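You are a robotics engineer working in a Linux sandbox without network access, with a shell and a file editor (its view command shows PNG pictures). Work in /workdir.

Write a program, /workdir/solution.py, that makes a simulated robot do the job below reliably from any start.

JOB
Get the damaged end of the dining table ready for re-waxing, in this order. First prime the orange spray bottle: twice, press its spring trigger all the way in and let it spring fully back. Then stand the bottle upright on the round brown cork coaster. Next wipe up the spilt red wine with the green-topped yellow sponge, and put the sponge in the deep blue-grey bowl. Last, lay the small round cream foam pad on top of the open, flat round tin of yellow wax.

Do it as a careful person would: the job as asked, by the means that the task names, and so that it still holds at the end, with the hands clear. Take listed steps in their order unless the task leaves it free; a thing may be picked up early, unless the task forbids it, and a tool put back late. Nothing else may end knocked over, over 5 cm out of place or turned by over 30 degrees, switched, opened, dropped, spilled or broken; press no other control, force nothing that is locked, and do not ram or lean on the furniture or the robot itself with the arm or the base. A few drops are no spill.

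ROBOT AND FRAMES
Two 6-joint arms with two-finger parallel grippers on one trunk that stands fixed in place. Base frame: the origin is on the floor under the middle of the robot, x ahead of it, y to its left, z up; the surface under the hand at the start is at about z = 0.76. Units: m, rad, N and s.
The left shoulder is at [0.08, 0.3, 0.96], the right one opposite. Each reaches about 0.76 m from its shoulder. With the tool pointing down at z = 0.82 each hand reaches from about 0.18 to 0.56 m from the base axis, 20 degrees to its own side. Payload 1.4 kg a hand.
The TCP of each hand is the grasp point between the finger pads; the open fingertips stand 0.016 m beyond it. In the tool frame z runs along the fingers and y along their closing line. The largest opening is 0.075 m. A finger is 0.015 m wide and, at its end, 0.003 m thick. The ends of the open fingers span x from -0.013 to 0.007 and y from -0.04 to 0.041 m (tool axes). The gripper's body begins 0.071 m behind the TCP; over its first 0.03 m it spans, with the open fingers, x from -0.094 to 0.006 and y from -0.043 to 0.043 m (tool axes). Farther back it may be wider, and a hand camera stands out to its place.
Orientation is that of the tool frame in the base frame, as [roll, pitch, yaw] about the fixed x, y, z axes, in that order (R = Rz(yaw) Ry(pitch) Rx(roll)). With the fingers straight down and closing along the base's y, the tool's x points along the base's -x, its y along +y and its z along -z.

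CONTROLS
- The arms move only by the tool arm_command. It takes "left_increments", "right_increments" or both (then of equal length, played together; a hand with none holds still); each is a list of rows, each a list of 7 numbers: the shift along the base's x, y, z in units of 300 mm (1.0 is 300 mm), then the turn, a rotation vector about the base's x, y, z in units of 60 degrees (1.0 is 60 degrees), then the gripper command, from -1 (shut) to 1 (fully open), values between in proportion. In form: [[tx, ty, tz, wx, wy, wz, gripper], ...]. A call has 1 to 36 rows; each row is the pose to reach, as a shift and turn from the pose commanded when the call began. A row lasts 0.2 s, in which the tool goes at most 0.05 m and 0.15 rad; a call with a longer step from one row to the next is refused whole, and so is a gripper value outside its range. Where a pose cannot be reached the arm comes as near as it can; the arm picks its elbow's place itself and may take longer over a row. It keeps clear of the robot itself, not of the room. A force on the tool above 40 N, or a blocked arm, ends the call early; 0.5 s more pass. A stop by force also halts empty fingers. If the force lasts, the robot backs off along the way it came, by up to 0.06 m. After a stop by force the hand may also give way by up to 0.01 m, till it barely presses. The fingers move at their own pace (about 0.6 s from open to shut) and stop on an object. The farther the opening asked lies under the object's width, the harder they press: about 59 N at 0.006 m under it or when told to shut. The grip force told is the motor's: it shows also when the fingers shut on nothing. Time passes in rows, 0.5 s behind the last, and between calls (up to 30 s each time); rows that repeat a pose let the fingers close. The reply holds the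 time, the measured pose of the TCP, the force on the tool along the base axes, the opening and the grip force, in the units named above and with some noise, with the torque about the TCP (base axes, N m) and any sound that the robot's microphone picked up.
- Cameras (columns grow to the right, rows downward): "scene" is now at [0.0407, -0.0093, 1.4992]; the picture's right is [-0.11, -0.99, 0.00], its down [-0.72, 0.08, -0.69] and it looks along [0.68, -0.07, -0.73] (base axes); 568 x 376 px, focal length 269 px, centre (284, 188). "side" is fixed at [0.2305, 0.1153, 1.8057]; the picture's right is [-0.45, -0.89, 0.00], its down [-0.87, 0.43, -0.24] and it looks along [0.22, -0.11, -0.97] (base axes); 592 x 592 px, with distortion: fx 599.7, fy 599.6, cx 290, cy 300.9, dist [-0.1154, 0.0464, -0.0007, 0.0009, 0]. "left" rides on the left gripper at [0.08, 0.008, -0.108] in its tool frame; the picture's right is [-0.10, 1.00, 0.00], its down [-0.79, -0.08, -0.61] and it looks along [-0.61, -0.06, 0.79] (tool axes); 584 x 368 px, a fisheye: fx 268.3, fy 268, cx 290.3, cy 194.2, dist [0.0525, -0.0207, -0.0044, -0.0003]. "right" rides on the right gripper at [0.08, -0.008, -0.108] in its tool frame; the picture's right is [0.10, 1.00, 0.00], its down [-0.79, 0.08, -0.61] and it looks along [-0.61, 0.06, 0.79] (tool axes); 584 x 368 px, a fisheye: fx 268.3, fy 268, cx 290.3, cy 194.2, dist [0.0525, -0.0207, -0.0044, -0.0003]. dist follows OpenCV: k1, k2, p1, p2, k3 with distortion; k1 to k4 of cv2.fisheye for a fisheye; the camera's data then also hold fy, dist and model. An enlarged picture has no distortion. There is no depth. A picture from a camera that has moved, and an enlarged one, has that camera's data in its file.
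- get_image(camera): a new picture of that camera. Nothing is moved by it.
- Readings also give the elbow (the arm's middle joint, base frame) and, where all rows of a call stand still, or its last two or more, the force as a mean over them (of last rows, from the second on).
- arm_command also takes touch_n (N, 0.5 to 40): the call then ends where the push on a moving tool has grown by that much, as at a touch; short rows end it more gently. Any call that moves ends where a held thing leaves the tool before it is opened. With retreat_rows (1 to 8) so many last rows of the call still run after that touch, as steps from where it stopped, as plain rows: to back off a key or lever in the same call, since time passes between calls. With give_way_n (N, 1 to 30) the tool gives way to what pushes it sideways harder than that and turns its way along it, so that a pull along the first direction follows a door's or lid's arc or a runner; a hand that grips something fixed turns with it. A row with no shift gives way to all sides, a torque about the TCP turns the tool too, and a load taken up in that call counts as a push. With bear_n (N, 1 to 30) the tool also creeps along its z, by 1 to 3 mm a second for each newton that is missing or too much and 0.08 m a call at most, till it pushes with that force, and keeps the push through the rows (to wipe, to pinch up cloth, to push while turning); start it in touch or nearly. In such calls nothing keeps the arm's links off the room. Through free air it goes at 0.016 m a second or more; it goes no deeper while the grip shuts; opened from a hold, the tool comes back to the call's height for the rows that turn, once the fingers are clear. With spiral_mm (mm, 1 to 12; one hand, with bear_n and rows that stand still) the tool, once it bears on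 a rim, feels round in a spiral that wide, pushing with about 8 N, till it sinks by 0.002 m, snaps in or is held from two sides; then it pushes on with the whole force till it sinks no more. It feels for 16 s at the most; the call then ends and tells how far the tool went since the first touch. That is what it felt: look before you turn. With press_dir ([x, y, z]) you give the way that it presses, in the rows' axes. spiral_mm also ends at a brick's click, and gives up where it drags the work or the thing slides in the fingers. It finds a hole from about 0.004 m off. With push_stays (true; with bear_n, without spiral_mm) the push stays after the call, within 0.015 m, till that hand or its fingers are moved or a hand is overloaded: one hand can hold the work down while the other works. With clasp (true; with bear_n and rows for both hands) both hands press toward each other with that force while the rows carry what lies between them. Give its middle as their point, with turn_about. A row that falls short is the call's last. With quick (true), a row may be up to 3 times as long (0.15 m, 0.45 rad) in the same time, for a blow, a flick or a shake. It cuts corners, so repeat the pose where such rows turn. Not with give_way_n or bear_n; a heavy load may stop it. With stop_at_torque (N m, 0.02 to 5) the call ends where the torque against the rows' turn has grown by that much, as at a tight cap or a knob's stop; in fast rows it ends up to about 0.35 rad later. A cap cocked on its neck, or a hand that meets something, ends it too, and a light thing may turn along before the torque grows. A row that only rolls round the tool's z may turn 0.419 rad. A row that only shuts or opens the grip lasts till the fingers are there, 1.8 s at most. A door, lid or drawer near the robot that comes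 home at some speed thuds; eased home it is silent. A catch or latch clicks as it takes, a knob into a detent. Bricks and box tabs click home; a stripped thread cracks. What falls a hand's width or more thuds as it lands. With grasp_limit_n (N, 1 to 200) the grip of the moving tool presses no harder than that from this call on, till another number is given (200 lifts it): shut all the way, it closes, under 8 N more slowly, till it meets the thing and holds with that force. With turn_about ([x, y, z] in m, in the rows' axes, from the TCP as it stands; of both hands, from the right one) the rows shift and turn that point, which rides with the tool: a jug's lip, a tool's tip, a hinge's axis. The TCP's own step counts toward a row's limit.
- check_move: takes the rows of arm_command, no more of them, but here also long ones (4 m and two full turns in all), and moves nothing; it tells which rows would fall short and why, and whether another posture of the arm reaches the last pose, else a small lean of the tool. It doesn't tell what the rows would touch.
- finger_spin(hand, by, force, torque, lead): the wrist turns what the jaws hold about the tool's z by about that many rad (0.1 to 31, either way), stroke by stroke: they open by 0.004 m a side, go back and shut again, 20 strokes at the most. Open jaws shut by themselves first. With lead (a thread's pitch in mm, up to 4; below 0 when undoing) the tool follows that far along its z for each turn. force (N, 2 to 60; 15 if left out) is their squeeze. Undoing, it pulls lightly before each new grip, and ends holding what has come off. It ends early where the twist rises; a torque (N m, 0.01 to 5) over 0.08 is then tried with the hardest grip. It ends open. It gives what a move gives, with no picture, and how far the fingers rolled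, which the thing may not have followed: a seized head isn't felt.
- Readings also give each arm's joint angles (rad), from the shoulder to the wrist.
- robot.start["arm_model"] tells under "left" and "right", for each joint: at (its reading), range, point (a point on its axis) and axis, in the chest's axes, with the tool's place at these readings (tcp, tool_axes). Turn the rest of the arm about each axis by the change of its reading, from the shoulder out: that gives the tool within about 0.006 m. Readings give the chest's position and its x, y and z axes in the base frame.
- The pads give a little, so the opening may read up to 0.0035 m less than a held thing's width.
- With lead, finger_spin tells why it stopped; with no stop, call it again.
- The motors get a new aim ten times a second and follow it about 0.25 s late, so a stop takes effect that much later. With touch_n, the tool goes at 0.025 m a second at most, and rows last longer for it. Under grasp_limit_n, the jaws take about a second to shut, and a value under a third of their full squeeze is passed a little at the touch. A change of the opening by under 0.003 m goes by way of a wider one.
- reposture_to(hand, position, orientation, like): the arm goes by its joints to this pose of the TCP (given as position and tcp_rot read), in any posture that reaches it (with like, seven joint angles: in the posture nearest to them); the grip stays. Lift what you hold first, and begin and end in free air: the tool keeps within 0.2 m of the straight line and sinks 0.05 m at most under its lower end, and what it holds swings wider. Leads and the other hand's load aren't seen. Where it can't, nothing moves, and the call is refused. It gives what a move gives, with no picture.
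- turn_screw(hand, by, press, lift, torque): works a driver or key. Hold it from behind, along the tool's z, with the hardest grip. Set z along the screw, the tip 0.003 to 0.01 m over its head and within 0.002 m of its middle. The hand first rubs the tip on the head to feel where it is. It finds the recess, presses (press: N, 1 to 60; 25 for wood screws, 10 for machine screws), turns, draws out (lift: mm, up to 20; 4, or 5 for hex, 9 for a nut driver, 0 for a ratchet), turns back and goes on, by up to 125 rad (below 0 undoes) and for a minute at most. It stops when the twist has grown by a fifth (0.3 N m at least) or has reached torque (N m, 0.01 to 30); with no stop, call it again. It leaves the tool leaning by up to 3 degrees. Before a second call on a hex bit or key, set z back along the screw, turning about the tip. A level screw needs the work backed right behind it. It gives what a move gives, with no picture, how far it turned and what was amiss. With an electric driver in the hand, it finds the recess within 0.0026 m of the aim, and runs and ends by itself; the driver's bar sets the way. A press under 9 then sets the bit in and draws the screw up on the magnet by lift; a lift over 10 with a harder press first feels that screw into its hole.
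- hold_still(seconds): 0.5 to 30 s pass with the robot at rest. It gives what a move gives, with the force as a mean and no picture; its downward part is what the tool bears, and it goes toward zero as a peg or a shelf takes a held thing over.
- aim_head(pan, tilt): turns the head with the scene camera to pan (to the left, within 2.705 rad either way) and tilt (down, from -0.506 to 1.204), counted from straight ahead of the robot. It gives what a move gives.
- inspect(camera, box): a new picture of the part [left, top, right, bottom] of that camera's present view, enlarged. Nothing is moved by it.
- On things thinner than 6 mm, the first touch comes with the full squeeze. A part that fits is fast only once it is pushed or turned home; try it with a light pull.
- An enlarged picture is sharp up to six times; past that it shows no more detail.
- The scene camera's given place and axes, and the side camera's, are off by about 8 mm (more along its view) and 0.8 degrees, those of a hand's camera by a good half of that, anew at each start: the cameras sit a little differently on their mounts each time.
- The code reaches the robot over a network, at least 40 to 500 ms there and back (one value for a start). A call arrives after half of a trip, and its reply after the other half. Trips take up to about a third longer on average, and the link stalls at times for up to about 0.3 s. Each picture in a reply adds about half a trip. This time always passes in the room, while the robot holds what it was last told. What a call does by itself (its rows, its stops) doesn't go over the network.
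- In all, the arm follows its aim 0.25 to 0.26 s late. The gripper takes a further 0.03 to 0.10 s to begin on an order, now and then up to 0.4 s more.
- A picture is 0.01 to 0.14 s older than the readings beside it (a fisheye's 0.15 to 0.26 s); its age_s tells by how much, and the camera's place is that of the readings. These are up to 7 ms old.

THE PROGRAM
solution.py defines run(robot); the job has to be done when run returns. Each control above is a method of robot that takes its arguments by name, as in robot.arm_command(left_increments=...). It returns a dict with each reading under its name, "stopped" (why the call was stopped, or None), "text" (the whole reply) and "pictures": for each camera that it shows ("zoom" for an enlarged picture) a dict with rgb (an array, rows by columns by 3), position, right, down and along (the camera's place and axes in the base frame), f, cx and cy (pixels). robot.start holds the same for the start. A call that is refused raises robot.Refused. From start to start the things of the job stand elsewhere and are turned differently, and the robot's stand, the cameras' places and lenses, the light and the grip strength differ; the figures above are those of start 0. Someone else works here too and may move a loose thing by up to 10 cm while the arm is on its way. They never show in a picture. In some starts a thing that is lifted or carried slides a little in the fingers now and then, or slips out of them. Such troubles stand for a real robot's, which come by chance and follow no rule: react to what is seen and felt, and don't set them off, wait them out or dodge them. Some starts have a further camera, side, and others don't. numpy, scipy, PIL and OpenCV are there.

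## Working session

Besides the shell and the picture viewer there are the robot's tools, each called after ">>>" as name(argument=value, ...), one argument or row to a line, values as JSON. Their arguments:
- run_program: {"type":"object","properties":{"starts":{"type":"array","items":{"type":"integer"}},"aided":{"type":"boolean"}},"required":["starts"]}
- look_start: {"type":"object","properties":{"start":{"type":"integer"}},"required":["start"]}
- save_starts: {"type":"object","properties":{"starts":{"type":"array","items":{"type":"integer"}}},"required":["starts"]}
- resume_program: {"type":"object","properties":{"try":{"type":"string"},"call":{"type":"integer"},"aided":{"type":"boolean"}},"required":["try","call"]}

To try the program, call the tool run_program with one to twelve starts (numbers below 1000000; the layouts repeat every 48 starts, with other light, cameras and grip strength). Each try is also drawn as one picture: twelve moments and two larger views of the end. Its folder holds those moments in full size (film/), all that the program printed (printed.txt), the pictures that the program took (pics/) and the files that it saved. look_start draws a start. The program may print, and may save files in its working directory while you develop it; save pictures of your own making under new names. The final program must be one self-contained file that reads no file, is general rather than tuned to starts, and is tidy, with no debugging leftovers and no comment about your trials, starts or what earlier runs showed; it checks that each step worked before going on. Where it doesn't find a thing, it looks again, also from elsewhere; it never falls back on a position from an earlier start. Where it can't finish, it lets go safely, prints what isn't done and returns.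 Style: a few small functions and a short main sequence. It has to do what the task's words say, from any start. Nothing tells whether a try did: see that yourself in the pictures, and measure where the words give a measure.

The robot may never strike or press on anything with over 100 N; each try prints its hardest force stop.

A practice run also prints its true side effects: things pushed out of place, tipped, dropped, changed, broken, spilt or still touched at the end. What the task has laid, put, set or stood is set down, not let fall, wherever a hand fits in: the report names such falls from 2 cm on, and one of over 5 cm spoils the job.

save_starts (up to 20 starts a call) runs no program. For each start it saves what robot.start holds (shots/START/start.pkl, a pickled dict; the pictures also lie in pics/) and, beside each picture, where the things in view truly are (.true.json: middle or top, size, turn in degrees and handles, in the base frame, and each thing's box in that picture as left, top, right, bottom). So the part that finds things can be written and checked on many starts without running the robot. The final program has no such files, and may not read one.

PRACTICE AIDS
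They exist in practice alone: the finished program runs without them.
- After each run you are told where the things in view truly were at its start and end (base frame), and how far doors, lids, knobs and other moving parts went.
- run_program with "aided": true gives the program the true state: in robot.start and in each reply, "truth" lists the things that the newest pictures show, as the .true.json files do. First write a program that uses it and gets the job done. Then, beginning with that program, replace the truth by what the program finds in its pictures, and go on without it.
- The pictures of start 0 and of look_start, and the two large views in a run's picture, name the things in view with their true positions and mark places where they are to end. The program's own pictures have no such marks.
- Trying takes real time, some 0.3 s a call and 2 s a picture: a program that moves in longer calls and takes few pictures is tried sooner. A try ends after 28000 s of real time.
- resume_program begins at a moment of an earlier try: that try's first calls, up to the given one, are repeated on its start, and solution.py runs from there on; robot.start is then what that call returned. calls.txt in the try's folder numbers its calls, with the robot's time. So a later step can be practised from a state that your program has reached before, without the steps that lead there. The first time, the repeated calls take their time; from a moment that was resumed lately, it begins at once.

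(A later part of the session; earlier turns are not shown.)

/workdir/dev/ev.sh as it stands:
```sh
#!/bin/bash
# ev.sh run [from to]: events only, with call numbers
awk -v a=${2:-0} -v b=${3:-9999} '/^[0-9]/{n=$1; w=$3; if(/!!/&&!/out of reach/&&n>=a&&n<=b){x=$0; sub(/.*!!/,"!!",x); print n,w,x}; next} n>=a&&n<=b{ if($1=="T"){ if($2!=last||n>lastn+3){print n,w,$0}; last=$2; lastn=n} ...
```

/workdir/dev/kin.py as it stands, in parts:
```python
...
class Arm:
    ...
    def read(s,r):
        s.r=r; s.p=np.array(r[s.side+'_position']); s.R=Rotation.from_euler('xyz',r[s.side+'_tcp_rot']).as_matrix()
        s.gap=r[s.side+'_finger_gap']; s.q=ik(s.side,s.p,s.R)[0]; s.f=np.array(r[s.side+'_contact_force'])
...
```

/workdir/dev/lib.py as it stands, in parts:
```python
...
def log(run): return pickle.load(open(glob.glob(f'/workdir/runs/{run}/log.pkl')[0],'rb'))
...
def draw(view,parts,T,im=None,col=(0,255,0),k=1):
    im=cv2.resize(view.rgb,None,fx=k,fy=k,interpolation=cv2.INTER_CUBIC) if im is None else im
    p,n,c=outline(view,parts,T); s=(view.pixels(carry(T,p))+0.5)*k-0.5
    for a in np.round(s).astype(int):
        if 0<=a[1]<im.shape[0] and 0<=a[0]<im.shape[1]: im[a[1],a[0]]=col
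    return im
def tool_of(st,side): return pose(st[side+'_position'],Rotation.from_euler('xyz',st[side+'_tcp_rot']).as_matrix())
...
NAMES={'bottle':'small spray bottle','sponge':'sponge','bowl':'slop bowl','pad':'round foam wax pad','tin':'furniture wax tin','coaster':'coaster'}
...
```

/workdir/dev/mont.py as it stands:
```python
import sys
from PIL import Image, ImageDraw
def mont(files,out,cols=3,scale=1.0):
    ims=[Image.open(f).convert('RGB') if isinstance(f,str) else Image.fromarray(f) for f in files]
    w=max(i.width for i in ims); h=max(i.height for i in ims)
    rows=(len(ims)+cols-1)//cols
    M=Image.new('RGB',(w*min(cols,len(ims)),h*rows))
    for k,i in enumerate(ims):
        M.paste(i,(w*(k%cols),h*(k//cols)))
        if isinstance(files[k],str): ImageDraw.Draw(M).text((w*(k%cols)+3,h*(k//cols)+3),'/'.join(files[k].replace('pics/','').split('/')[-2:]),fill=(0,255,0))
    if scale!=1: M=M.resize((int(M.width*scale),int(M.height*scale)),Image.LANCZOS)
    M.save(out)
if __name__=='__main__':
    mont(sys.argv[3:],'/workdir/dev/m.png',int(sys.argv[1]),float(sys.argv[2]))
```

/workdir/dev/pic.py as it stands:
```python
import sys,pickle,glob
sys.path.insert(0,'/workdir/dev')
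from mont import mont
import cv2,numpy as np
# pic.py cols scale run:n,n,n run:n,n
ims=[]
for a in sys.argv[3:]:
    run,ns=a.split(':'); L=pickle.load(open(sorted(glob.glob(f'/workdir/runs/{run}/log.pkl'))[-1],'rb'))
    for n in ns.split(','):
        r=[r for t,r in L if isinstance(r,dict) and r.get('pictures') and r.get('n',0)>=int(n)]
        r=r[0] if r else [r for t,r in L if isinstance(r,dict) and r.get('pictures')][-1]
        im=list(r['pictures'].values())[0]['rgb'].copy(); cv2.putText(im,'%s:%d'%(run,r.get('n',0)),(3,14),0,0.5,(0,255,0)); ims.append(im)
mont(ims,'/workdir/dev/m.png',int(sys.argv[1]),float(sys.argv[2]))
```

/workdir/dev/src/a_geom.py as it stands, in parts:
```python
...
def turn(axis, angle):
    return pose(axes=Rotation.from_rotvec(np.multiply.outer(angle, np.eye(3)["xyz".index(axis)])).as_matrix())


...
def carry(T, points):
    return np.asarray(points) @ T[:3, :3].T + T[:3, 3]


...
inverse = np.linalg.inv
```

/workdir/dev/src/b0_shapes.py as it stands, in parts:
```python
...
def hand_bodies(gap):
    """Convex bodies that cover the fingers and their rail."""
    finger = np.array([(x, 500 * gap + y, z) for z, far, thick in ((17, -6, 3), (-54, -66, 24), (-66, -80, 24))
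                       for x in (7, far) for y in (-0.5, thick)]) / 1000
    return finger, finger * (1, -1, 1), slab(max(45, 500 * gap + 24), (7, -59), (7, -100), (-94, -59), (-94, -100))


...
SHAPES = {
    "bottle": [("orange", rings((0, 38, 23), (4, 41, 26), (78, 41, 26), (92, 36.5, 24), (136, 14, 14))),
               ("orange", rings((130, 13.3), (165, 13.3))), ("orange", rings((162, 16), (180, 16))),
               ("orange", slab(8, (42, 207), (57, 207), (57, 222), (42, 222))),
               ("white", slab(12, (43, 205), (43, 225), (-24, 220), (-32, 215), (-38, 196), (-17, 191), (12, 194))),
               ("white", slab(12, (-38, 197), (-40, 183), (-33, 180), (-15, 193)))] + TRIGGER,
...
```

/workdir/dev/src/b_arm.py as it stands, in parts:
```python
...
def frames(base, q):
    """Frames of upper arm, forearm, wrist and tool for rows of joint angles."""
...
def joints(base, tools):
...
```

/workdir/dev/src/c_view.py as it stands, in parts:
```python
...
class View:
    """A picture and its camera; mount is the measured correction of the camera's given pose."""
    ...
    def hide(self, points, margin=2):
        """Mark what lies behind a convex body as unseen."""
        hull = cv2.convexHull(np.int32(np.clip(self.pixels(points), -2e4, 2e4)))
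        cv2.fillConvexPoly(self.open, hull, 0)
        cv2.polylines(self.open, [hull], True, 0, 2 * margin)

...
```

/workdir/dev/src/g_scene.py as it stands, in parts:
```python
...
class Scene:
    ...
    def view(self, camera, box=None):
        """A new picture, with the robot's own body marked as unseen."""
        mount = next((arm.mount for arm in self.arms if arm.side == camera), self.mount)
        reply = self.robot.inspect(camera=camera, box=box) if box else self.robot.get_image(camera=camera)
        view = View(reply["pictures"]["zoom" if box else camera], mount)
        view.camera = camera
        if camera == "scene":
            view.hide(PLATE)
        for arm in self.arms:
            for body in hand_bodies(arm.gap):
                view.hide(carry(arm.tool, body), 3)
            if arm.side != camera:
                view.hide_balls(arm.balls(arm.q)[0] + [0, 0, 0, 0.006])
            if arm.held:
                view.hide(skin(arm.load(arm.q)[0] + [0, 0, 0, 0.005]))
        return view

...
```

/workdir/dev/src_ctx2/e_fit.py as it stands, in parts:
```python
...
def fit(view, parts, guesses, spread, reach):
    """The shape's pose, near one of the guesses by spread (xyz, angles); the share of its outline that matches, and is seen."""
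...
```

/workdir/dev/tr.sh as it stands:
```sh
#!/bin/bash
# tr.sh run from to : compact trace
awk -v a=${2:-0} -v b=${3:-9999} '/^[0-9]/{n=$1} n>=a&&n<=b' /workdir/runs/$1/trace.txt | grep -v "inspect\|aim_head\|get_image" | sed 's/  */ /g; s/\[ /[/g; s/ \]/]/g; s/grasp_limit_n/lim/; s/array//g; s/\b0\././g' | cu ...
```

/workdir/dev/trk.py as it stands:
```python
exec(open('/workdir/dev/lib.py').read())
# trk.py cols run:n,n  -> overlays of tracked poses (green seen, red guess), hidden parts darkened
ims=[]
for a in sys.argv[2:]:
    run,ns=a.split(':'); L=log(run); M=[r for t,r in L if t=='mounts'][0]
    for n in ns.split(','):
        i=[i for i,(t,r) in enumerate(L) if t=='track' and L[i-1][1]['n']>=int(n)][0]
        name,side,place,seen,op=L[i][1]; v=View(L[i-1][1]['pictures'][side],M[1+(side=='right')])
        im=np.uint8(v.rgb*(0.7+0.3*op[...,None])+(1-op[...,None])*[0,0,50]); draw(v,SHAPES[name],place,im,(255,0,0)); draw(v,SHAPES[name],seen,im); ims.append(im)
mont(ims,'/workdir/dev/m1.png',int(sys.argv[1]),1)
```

View /workdir/dev/m.png

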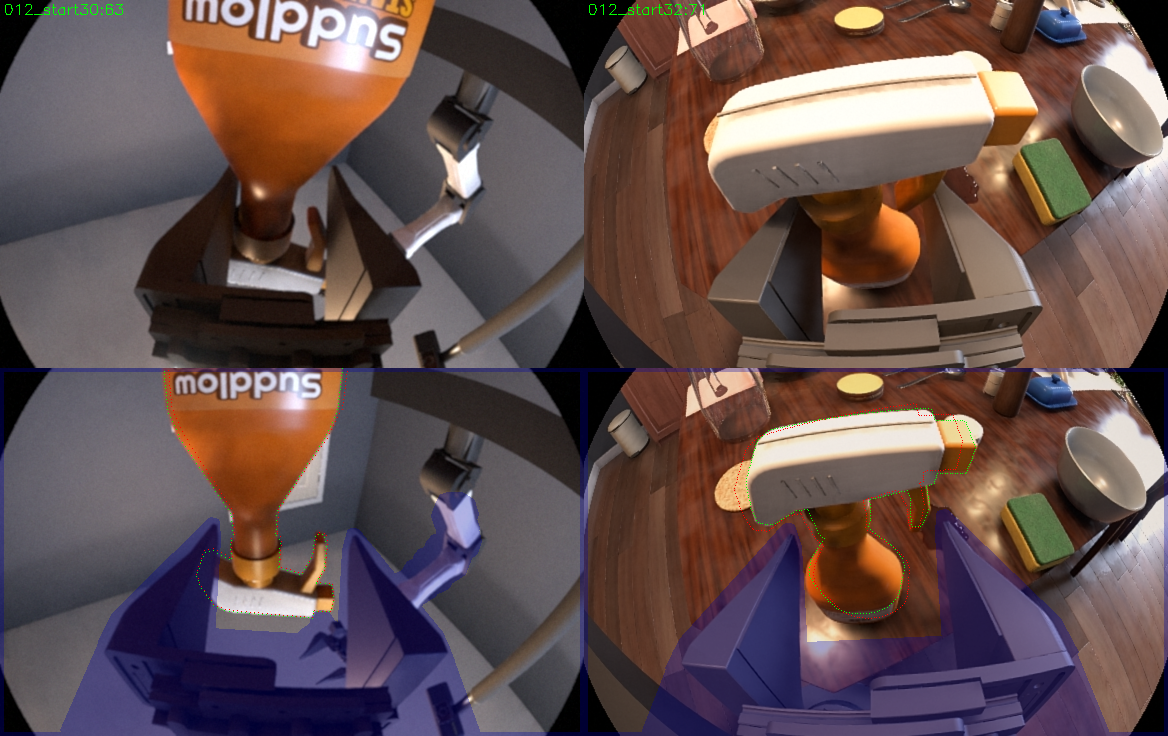

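```bash
cd /workdir/dev; cat > t2.sh <<'EOF'
#!/bin/bash
./tr.sh $1 $2 $3 135 | grep -v "# search\|>track \|T trig" | sed -E 's/^([0-9]+) [0-9.]+ ([a-z_]+>)*([a-z_]+>[a-z_]+) /\1 \3 /; s/gap //; s/ lim=200//; s/\(\([^)]*\), \([^)]*\)\)//'
EOF
chmod +x t2.sh; ./ev.sh 012_start5 | grep -n "grip\|T coa\|TROUB\|bring" | cut -d: -f2- | head -20; ./ev.sh 012_start1 | grep "grip sp\|T spo\|TROUB\|bring\|scrub\|wine\|spill\|T bowl" | head -20;  ./ev.sh 012_start35 175 | grep -v "at home"
```

```text
41 # grip bottle right 12 [[.972 .899 1.77 -1.188 .28 -.025]]
70 # grip bottle left 92 [[-.13 -.008 2.197 -.003 .516 .333]]
85 # bring 3.442 .989 [[-.039 .968 .743 .438 .415 .257]] [-.009 .007 -.002]
86 put_home>hover_home>bring T coa [.773, .241, .766] -113.0
87 set_down>settle>line T coa [.777, .243, .766] -113.0
88 set_down>settle>line T coa [.781, .245, .766] -112.0
89 set_down>settle>line T coa [.784, .247, .766] -111.0
103 # TROUBLE the bottle did not come to rest in the middle of the coaster
112 # grip bottle left 102 [[.009 .768 1.43 -.424 .541 .106]]
124 put_home>pick_up>jaws T coa [.784, .248, .766] -112.0
129 # bring 5.099 .989 [[-.163 1.104 .784 -.126 -.418 -.078]] [.003 . -.004]
153 # grip sponge right 86 [[.555 .881 1.356 .679 .496 .848]]
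167 # bring .143 .816 [[.73 1.2 .764 .771 .34 .66]] [.006 .001 .003]
173 # bring .654 .827 [[.517 .75 1.44 .485 .25 .458]] [.006 .001 .003]
178 # bring 2.205 .919 [[.144 .464 2.044 .115 .072 .124]] [.006 .001 .003]
179 put_home>hover_home>bring T spo [.517, -.071, .89] .912
205 # grip pad right 470 [[.323 1.396 .597 .261 .428 .326]]
216 # TROUBLE the pad is not held well
229 # grip pad right 470 [[.321 1.399 .591 .263 .427 .325]]
243 # bring 4.036 .847 [[.581 1.328 .655 .269 .426 .323]] [-. . .005]
38 # spill [.604 -.258 .76] 2849
85 # bring 2.59 .989 [[-.29 .744 .932 .83 .311 .393]] [.004 -.002 -.008]
103 # spill [.6 -.259 .76] 2801
109 # grip sponge right 90 [[.49 1.123 .966 .516 .402 1.31]]
120 wipe_spill>pick_up>jaws T spo [.627, -.031, .778] .797
123 # bring 43.269 .919 [[.042 .96 1.249 .419 -.109 -.191]] [.002 -.001 .001]
126 wipe_spill>scrub>bring !! stopped in row 8 (right hand): the held thing left the tool; the commanded pose is now the measured 
126 wipe_spill>scrub>bring T bowl [.654, -.277, .804] -37.0 1
126 # TROUBLE the right arm was stopped: stopped in row 8 (right hand): the held thing left the tool; the commanded pose is now th
126 # bring 12.156 .882 [[.355 1.174 .832 .618 -.084 -.146]] [.002 -.001 .001]
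127 achieve>let_go>bring T spo [.62, -.26, .852] .901
127 achieve>let_go>bring T bowl [.655, -.277, .803] -37.0 0
128 achieve>let_go>bring T spo [.658, -.276, .814] .862
128 achieve>let_go>bring T bowl [.656, -.275, .803] -32.0 0
129 let_go>withdraw>jaws T spo [.658, -.275, .814] .862
157 # TROUBLE the sponge was not found
182 # TROUBLE the sponge was not found
207 # TROUBLE the sponge was not found
232 # TROUBLE the sponge was not found
177 # track pad [-. -.001 .] .626 1.0
184 reach_for>pick_up>jaws T pad [.7, -.082, .772] .784
187 # bring 2.77 .808 [[.611 1.061 1.227 .135 .614 .583]] [-. .002 .004]
201 # direct [4.676 inf]
201 # grip pad left 476 [[-.62 1.123 1.095 .138 -.381 -.356]]
206 # track pad [.001 . -.004] .702 1.0
210 # track pad [.002 .003 -.] .657 1.0
213 put_home>pick_up>jaws !! stopped in row 2 (left hand): the held thing left the tool; the commanded pose is now the measured on
213 put_home>pick_up>jaws T pad [.607, -.026, .773] .787
216 # bring 58.681 .897 [[-.123 1.365 .568 .378 .539 .524]] [.004 .003 -.004]
217 # TROUBLE the pad is not held well
218 let_go>withdraw>jaws !! ['heard: thud']
230 # direct [4.682 inf]
230 # relay 5.21 [.6 -.025 .76]
230 # grip pad left 476 [[-.623 1.106 1.129 .122 -.383 -.358]]
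235 # track pad [.002 .001 -.004] .698 1.0
239 # track pad [.002 .003 -.] .668 1.0
241 put_home>pick_up>jaws !! stopped in row 2 (left hand): the held thing left the tool; the commanded pose is now the measured on
241 put_home>pick_up>jaws T pad [.603, -.025, .773] .787
244 # bring 58.83 .897 [[-.123 1.364 .569 .377 .539 .524]] [.004 .004 -.004]
245 put_home>hover_home>bring !! stopped in row 2 (left hand): the held thing left the tool; the commanded pose is now the measure
245 # TROUBLE the left arm was stopped: stopped in row 2 (left hand): the held thing left the tool; the commanded pose is now the 
245 # bring .98 .802 [[-.613 1.112 1.123 .119 -.376 -.351]] [.004 .004 -.004]
259 # direct [4.675 inf]
259 # relay 5.204 [.603 -.02 .76]
259 # grip pad left 476 [[-.613 1.104 1.133 .117 -.376 -.351]]
264 # track pad [.001 .001 -.004] .702 1.0
270 # track pad [.002 .002 -.] .675 1.0
272 put_home>pick_up>jaws !! stopped in row 2 (left hand): the held thing left the tool; the commanded pose is now the measured on
272 put_home>pick_up>jaws T pad [.605, -.021, .773] .786
273 put_home>pick_up>jaws !! stopped in row 2 (left hand): the held thing left the tool; the commanded pose is now the measured on
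276 # bring 59.398 .897 [[-.123 1.364 .569 .377 .539 .524]] [.003 .003 -.004]
278 put_home>hover_home>bring T bot [.621, .319, .782] -38.0 95
278 put_home>hover_home>bring T coa [.601, .15, .766] -110.0
278 put_home>hover_home>bring T pad [.722, .143, .885] .9
278 put_home>hover_home>bring T coa [.601, .15, .763] -110.0 0
279 put_home>hover_home>bring T pad [.733, .141, .82] .835
281 # track tin [-.006 .003 .005] .606 .812
285 set_down>settle>line T bot [.623, .318, .783] -38.0 95
285 set_down>settle>line T pad [.731, .144, .813] .828
286 set_down>settle>line T bot [.622, .319, .782] -38.0 95
286 set_down>settle>line T pad [.728, .144, .81] .825
287 set_down>settle>line T bot [.623, .318, .783] -38.0 95
287 set_down>settle>line T pad [.729, .143, .81] .826
290 put_home>set_down>line T bot [.625, .316, .786] -38.0 94
290 put_home>set_down>line T pad [.734, .138, .815] .83
291 set_down>withdraw>jaws T bot [.626, .315, .787] -38.0 94
291 set_down>withdraw>jaws T pad [.735, .138, .792] .804
292 set_down>withdraw>line T bot [.602, .344, .782] -38.0 95
300 # cpu 56.278
```

```bash
cd /workdir/dev; ./t2.sh 012_start5 81 88; ./t2.sh 012_start5 213 216; ./t2.sh 012_start35 212 217; python3 pic.py 3 1 012_start1:101,103 012_start35:215,281,295 012_start5:216
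```

```text
81 settle>line L n1 d[-1.3 .4 -.7] p[.452 .184 .964] F[2.2 -.4 .9] .0751/.0 
82 pick_up>jaws L n2 d[. . .] p[.45 .182 .964] F[2. .3 1.8] .0238/54.2
 T bot [.453, .182, .873] -45.0 2
83 pick_up>jaws L n2 d[-. . -.] p[.45 .182 .964] F[3.4 -.2 1.2] .0238/54.0
85 pick_up>line L n8 d[12.1 -6. 47.4] p[.453 .181 .988] F[1.5 -.8 .] .0236/53.9 
 T bot [.442, .188, .873] -45.0 1
 # bring 3.442 .989 [[-.039 .968 .743 .438 .415 .257]] [-.009 .007 -.002]
86 hover_home>bring L n33 d[255.6 43.9 19.4] p[.704 .221 .989] F[-17.5 1.5 -4.5] .0238/53.8 
 T bot [.688, .226, .873] -31.0 2
 T coa [.773, .241, .766] -113.0
 T coa [.773, .241, .763] -113.0 0
87 settle>line L n1 d[3.2 3.6 -6.1] p[.706 .223 .989] F[2.3 1.3 .4] .0238/53.9 
 T bot [.691, .228, .873] -30.0 1
 T coa [.777, .243, .766] -113.0
 T coa [.777, .243, .763] -113.0 0
88 settle>line L n1 d[.7 .9 -5.1] p[.709 .224 .988] F[-6.2 -.3 .6] .0238/54.4 
 T bot [.695, .228, .873] -30.0 1
 T coa [.781, .245, .766] -112.0
 T coa [.781, .245, .763] -112.0 0
 # track pad  [.003 -.007 .016] .733 .946
215 settle>line R n7 d[29.8 -14.1 -5.2] p[.726 -.141 .805] F[-12.4 -3.5 1.3] .0751/.0 
216 pick_up>jaws R n2 d[. . .] p[.726 -.141 .805] F[-7.7 -1.9 1.8] .0400/.0
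 # TROUBLE the pad is not held well
212 settle>line L n1 d[-.1 .3 -2.1] p[.601 -.021 .776] F[-6.1 4.3 2.] .0750/.1 
213 pick_up>jaws L n2 d[. . .] p[.603 -.022 .778] F[-5.3 2.9 1.9] .0397/7.7 !! stopped in row 2 (left hand):
 T pad [.607, -.026, .773] .787
215 pick_up>line L n4 d[.5 -.3 20.9] p[.599 -.021 .786] F[.5 -1.2 -2.] .0387/4.5 
 T pad [.604, -.023, .776] .792
216 settle>line L n2 d[3.4 -.8 12.6] p[.602 -.021 .797] F[3. -2.7 -2.8] .0387/3.2 
 T pad [.606, -.025, .786] .803
 # bring 58.681 .897 [[-.123 1.365 .568 .378 .539 .524]] [.004 .003 -.004]
217 hover_home>bring L n8 d[-4.3 1. 85.6] p[.601 -.02 .884] F[6. -5.9 1.2] .0415/.0 
 T pad [.605, -.025, .873] .889
 # TROUBLE the pad is not held well
```

View /workdir/dev/m.png

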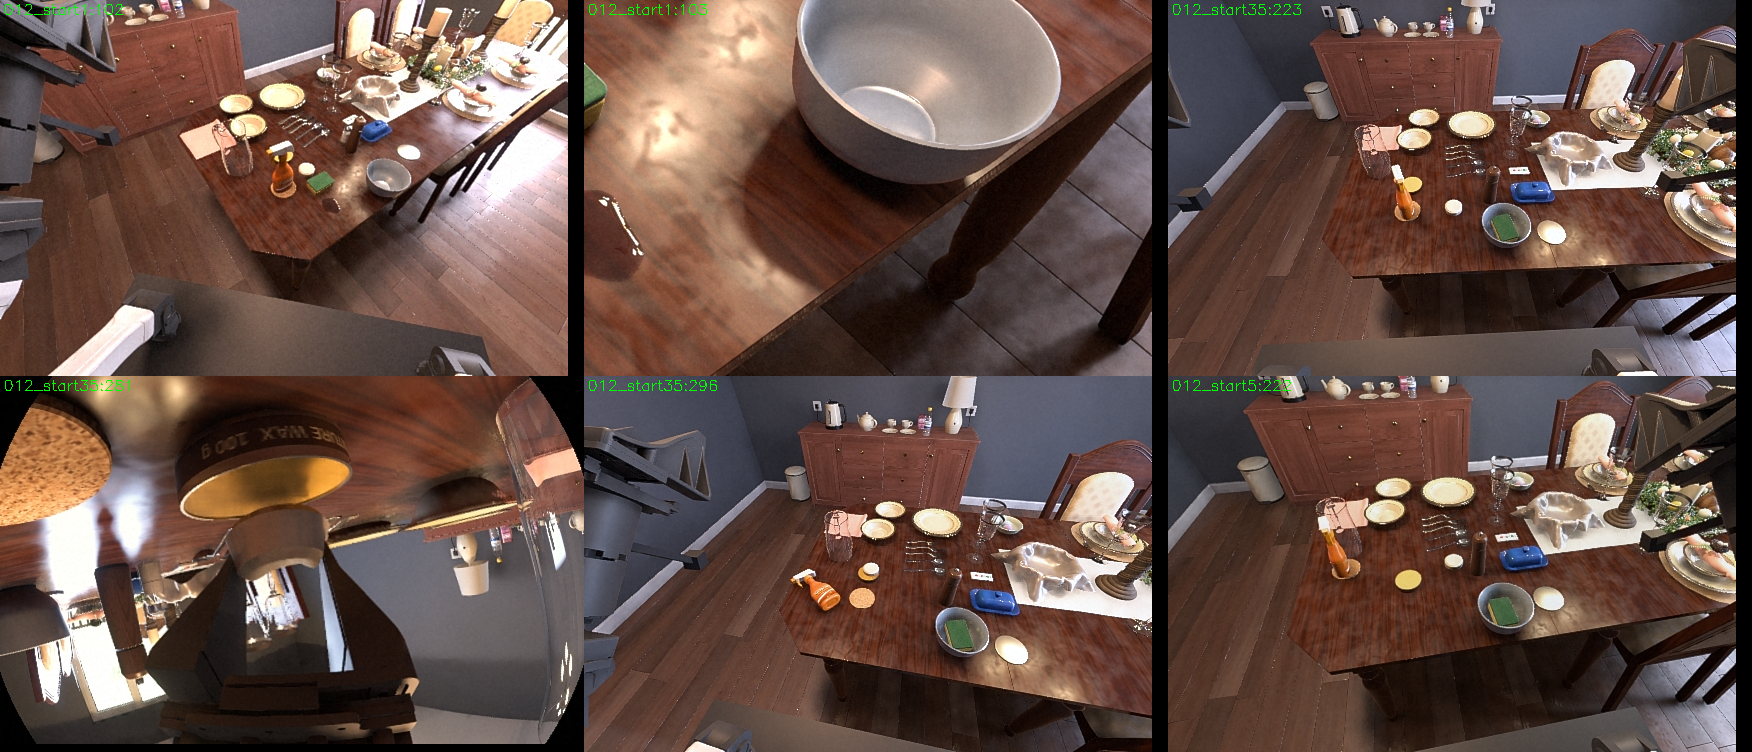

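```bash
cd /workdir/dev; cat > flex.py <<'EOF'
exec(open('lib.py').read())
import os
for d in sorted(glob.glob('../runs/'+sys.argv[1])):
    run=os.path.basename(d); L=log(run); ref=None; out=[]
    for t,r in L:
        if t!='arm_command': continue
        s='left' if 'left_increments' in r['kw'] else 'right'
        b=[x for x in r.get('truth',[]) if x['name']==NAMES['bottle']]
        if not 0.018<r[s+'_finger_gap']<0.027 or r[s+'_grasp_force']<25: ref=None; continue
        if not b: continue
        b=b[0]; T=tool_of(r,s); base=np.array([0.06,0.3 if s=='left' else -0.3,0.96]); q=joints(base,T)[0]
        if ref is None: ref=(T,np.array(b['centre'])); print(run,s,r['n'])
        e=np.array(b['centre'])-carry(T@inverse(ref[0]),ref[1]); e=carry(turn('z',-q[0]),e)
        lev=(frames(base,q+0.01*np.eye(6))[3][:,2,3]-T[2,3])/0.01
        if r['stack'][-1] in('bring','set_down','follow') or r['stack'][-2]=='pick_up' and r['stack'][-1]=='line': print('   ',r['n'],r['stack'][-1],'read up %.0f'%(1000*(T[2,3]-ref[0][2,3])),'err',np.round(e*1000),'tilt',b['tilt'],np.round(lev[1:5],2))
EOF
python3 flex.py '01[12]_*'; python3 trk.py 3 012_start5:206,214,233,238 012_start1:116; ./ev.sh 012_start5 205 243
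```

```text
011_start0 left 111
    114 line read up 21 err [ 0. -1.  0.] tilt 0 [-0.42 -0.27 -0.02 -0.07]
    115 bring read up 25 err [ 2. -1.  1.] tilt 2 [-0.54 -0.33 -0.1  -0.04]
    121 set_down read up 5 err [3. 0. 2.] tilt 2 [-0.54 -0.34 -0.09 -0.04]
011_start2 right 60
    63 line read up 4 err [-2.  1. -4.] tilt 2 [-0.6  -0.45 -0.2  -0.01]
    66 bring read up 14 err [ 3. -3. -6.] tilt 2 [-0.58 -0.35 -0.1   0.09]
    67 bring read up 12 err [-0. -3. -9.] tilt 3 [-0.58 -0.34 -0.1   0.1 ]
    70 set_down read up 10 err [  0.  -1. -10.] tilt 1 [-0.59 -0.35 -0.1   0.09]
011_start2 left 176
    179 line read up 10 err [-1.  1. -2.] tilt 2 [-0.36 -0.36 -0.11 -0.  ]
    181 bring read up 20 err [-1.  1. -1.] tilt 3 [-0.36 -0.36 -0.11 -0.  ]
    182 bring read up 22 err [-3. -3. -2.] tilt 1 [-0.53 -0.32 -0.08 -0.05]
    183 bring read up 23 err [-5. -3. -3.] tilt 2 [-0.53 -0.32 -0.08 -0.05]
    189 set_down read up 7 err [-4. -2. -2.] tilt 1 [-0.53 -0.33 -0.08 -0.05]
011_start46 left 98
    101 line read up 10 err [-0. -1. -1.] tilt 2 [-0.37 -0.35 -0.1   0.03]
    103 bring read up 19 err [-1. -1. -0.] tilt 1 [-0.48 -0.36 -0.11  0.02]
    105 set_down read up 6 err [ 0. -1.  1.] tilt 1 [-0.48 -0.36 -0.11  0.02]
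012_start1 left 81
    84 line read up 12 err [-1.  1. -2.] tilt 2 [-0.44 -0.36 -0.11  0.01]
    86 bring read up 21 err [ 0.  1. -2.] tilt 2 [-0.44 -0.36 -0.11  0.01]
    87 bring read up 20 err [ 0.  1. -1.] tilt 1 [-0.54 -0.35 -0.1   0.03]
    88 bring read up 20 err [ 0.  1. -1.] tilt 1 [-0.54 -0.35 -0.1   0.03]
    91 set_down read up 5 err [1. 1. 1.] tilt 1 [-0.54 -0.36 -0.11  0.03]
012_start35 right 82
    85 line read up 5 err [ 1.  1. -2.] tilt 2 [-0.57 -0.36 -0.11  0.08]
    87 bring read up 27 err [-3.  3. -2.] tilt 2 [-0.68 -0.46 -0.2   0.02]
    88 bring read up 23 err [-3.  3. -2.] tilt 2 [-0.68 -0.46 -0.2   0.02]
    91 set_down read up 6 err [-2.  2.  1.] tilt 1 [-0.68 -0.46 -0.21  0.02]
012_start40 left 60
    63 line read up 8 err [-1.  1. -2.] tilt 2 [-0.53 -0.4  -0.15  0.  ]
    65 bring read up 11 err [-2. -2. -2.] tilt 1 [-0.52 -0.3  -0.07 -0.08]
    66 bring read up 11 err [-2. -2. -2.] tilt 1 [-0.53 -0.3  -0.07 -0.08]
    68 set_down read up 2 err [-2. -4. -1.] tilt 1 [-0.53 -0.31 -0.07 -0.08]
012_start40 right 117
    120 line read up 12 err [-1.  1. -1.] tilt 2 [-0.28 -0.35 -0.1   0.03]
    122 bring read up 23 err [-1.  0. -1.] tilt 2 [-0.28 -0.35 -0.1   0.03]
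    123 bring read up 17 err [-1. -5. -1.] tilt 2 [-0.44 -0.37 -0.12 -0.  ]
    124 bring read up 17 err [-1. -5. -1.] tilt 2 [-0.44 -0.37 -0.12 -0.  ]
    127 set_down read up 6 err [ 1. -6. -1.] tilt 1 [-0.44 -0.37 -0.12 -0.  ]
012_start5 left 82
    85 line read up 24 err [-17.   6. -24.] tilt 1 [-0.38 -0.4  -0.16  0.05]
    86 bring read up 25 err [-19.   3. -25.] tilt 2 [-0.63 -0.42 -0.17  0.03]
    94 set_down read up 23 err [-19.   5. -24.] tilt 0 [-0.63 -0.43 -0.17  0.03]
012_start5 left 124
    127 line read up 4 err [-1.  2. -3.] tilt 2 [-0.63 -0.44 -0.21  0.02]
    130 bring read up 7 err [-2.  1. -4.] tilt 4 [-0.62 -0.44 -0.2   0.02]
    131 bring read up 18 err [-4.  2. -3.] tilt 4 [-0.7  -0.47 -0.21 -0.01]
    132 bring read up 18 err [-4.  2. -4.] tilt 4 [-0.7  -0.47 -0.21 -0.01]
    134 set_down read up 7 err [-3.  2. -1.] tilt 3 [-0.7  -0.47 -0.21 -0.01]
205 # direct [inf 10.737]
205 # relay 16.148 [.601 -.076 .76]
205 # grip pad right 470 [[.323 1.396 .597 .261 .428 .326]]
210 # track pad [-.001 .003 .007] .483 1.0
214 # track pad [.003 -.007 .016] .733 .946
216 # TROUBLE the pad is not held well
218 let_go>withdraw>line T pad [.742, -.142, .772] .784
226 # at home pad .181
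229 # direct [inf 11.136]
229 # relay 16.563 [.601 -.076 .76]
229 # grip pad right 470 [[.321 1.399 .591 .263 .427 .325]]
234 # track pad [-.001 .003 .007] .491 1.0
238 # track pad [.001 -.002 -.001] .498 1.0
240 put_home>pick_up>jaws T pad [.743, -.143, .772] .785
243 # bring 4.036 .847 [[.581 1.328 .655 .269 .426 .323]] [-. . .005]
```

View /workdir/dev/m1.png

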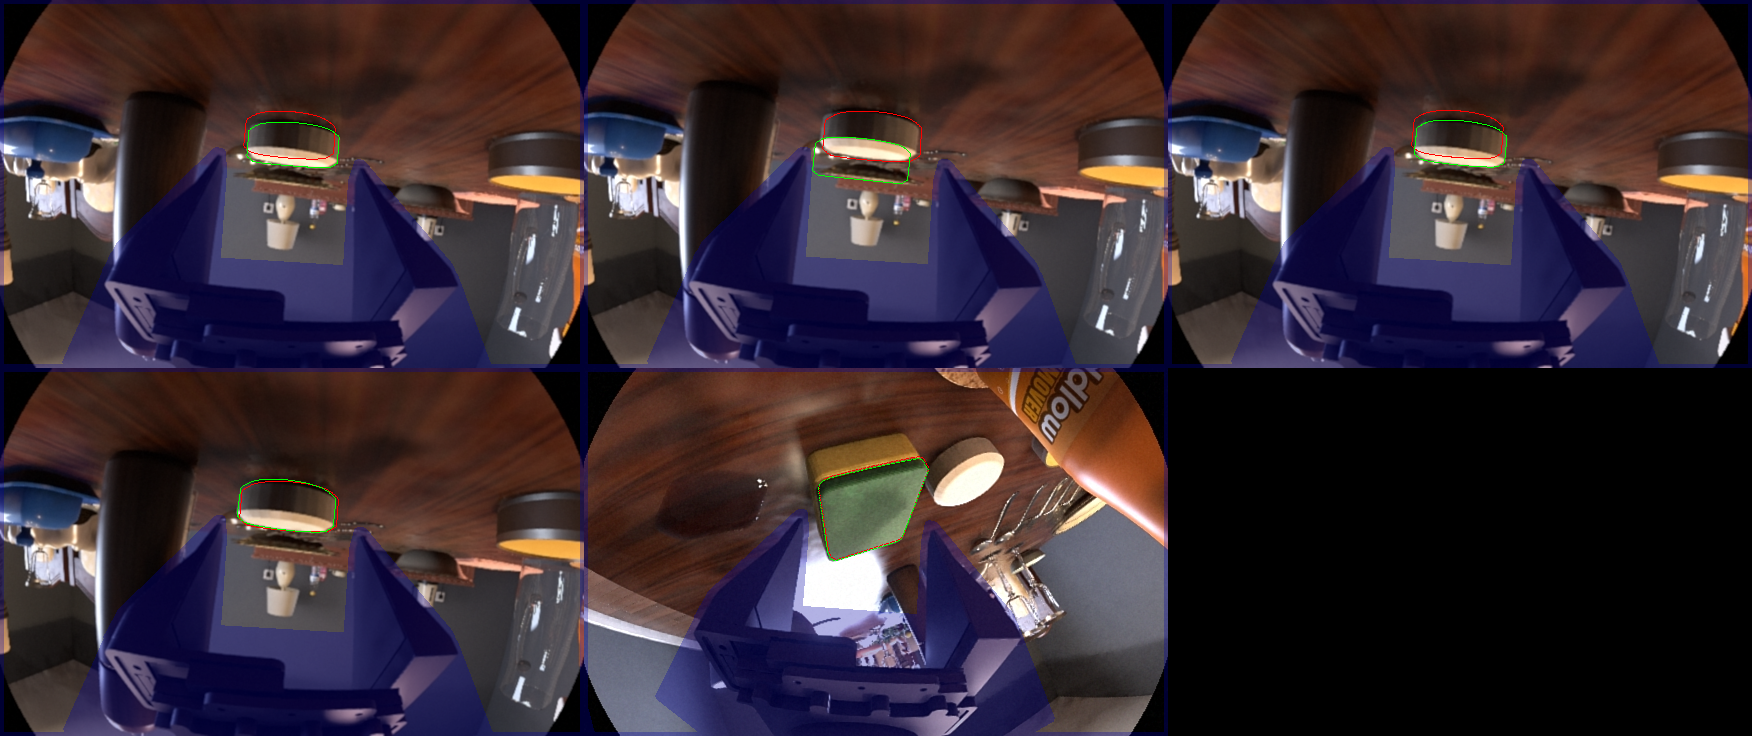

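```bash
cd /workdir/dev; cat > inhand.py <<'EOF'
exec(open('lib.py').read())
import os
ims=[]
for d in sorted(glob.glob('../runs/'+sys.argv[1])):
    run=os.path.basename(d); L=log(run); M=[r for t,r in L if t=='mounts'][0]; grip=None
    for t,r in L:
        if t=='track' and r[0]=='bottle': seen=r[3]; grip=None
        if t=='get_image' and r['kw']['camera']!='scene':
            s=r['kw']['camera']; st=r['state']
            if not 0.018<st[s+'_finger_gap']<0.027: continue
            T=tool_of(st,s); first=grip is None
            if first: grip=inverse(seen)@T
            v=View(r['pictures'][s],M[1+(s=='right')])
            for b in hand_bodies(st[s+'_finger_gap']): v.hide(carry(T,b),3)
            P=T@inverse(grip); S,m,sh=fit(v,SHAPES['bottle'],[P],[0.015]*3+[0.06,0.06,0.02],0.025)
            print(run,r['n'],'*' if first else ' ','head',np.round(1000*(carry(S,[0,0,.2])-carry(P,[0,0,.2]))),'foot',np.round(1000*(S-P)[:3,3]),'%.2f %.2f'%(m,sh))
            im=v.rgb.copy(); draw(v,SHAPES['bottle'],P,im,(255,0,0)); draw(v,SHAPES['bottle'],S,im); cv2.putText(im,run[2:]+':%d'%r['n'],(145,14),0,0.5,(0,255,0)); ims.append(im[:300,140:440])
mont(ims,'m.png',7,0.85)
EOF
python3 inhand.py '01[12]_*'
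```

```text
011_start0 113 * head [ 4.  1. -2.] foot [-2.  9. -1.] 0.38 0.54
011_start0 120   head [ -5.  -6. -13.] foot [ -9.  -2. -13.] 0.45 0.54
011_start2 62 * head [-1. -2.  1.] foot [-0.  1.  1.] 0.69 0.39
011_start2 69   head [-2.  1.  1.] foot [4. 1. 1.] 0.40 0.40
011_start2 178 * head [ 1. -3.  2.] foot [-4.  0.  2.] 0.80 0.47
011_start2 188   head [ 4. -1.  2.] foot [ 4. -5.  2.] 0.55 0.48
011_start46 100 * head [ 2. -1. -0.] foot [-2.  2.  0.] 0.71 0.48
011_start46 104   head [ 3. -1.  0.] foot [-5.  2.  1.] 0.60 0.48
012_start1 83 * head [ 4. -4.  3.] foot [ 1. -5.  3.] 0.52 0.46
012_start1 90   head [ 3. -5.  4.] foot [-2. -3.  4.] 0.51 0.44
012_start35 84 * head [ 2.  2. -8.] foot [ 1.  2. -8.] 0.25 0.20
012_start35 90   head [-2. -2.  1.] foot [-1. -1.  1.] 0.44 0.16
012_start40 62 * head [ 0. -0.  1.] foot [ 0. -1.  1.] 0.61 0.45
012_start40 67   head [ 6. -2.  1.] foot [16. -3.  0.] 0.45 0.47
012_start40 119 * head [ 3. -1. -3.] foot [ 1.  1. -3.] 0.62 0.49
012_start40 126   head [ 0. -1.  2.] foot [1. 3. 2.] 0.61 0.47
012_start5 84 * head [ 6. -9.  1.] foot [ 4. -6.  1.] 0.59 0.37
012_start5 93   head [ -5.  -0. -22.] foot [-15. -13. -21.] 0.48 0.47
012_start5 126 * head [-1. -4.  6.] foot [ 1. -1.  6.] 0.44 0.18
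012_start5 133   head [ 2. -2.  3.] foot [-1. -3.  3.] 0.60 0.18
```

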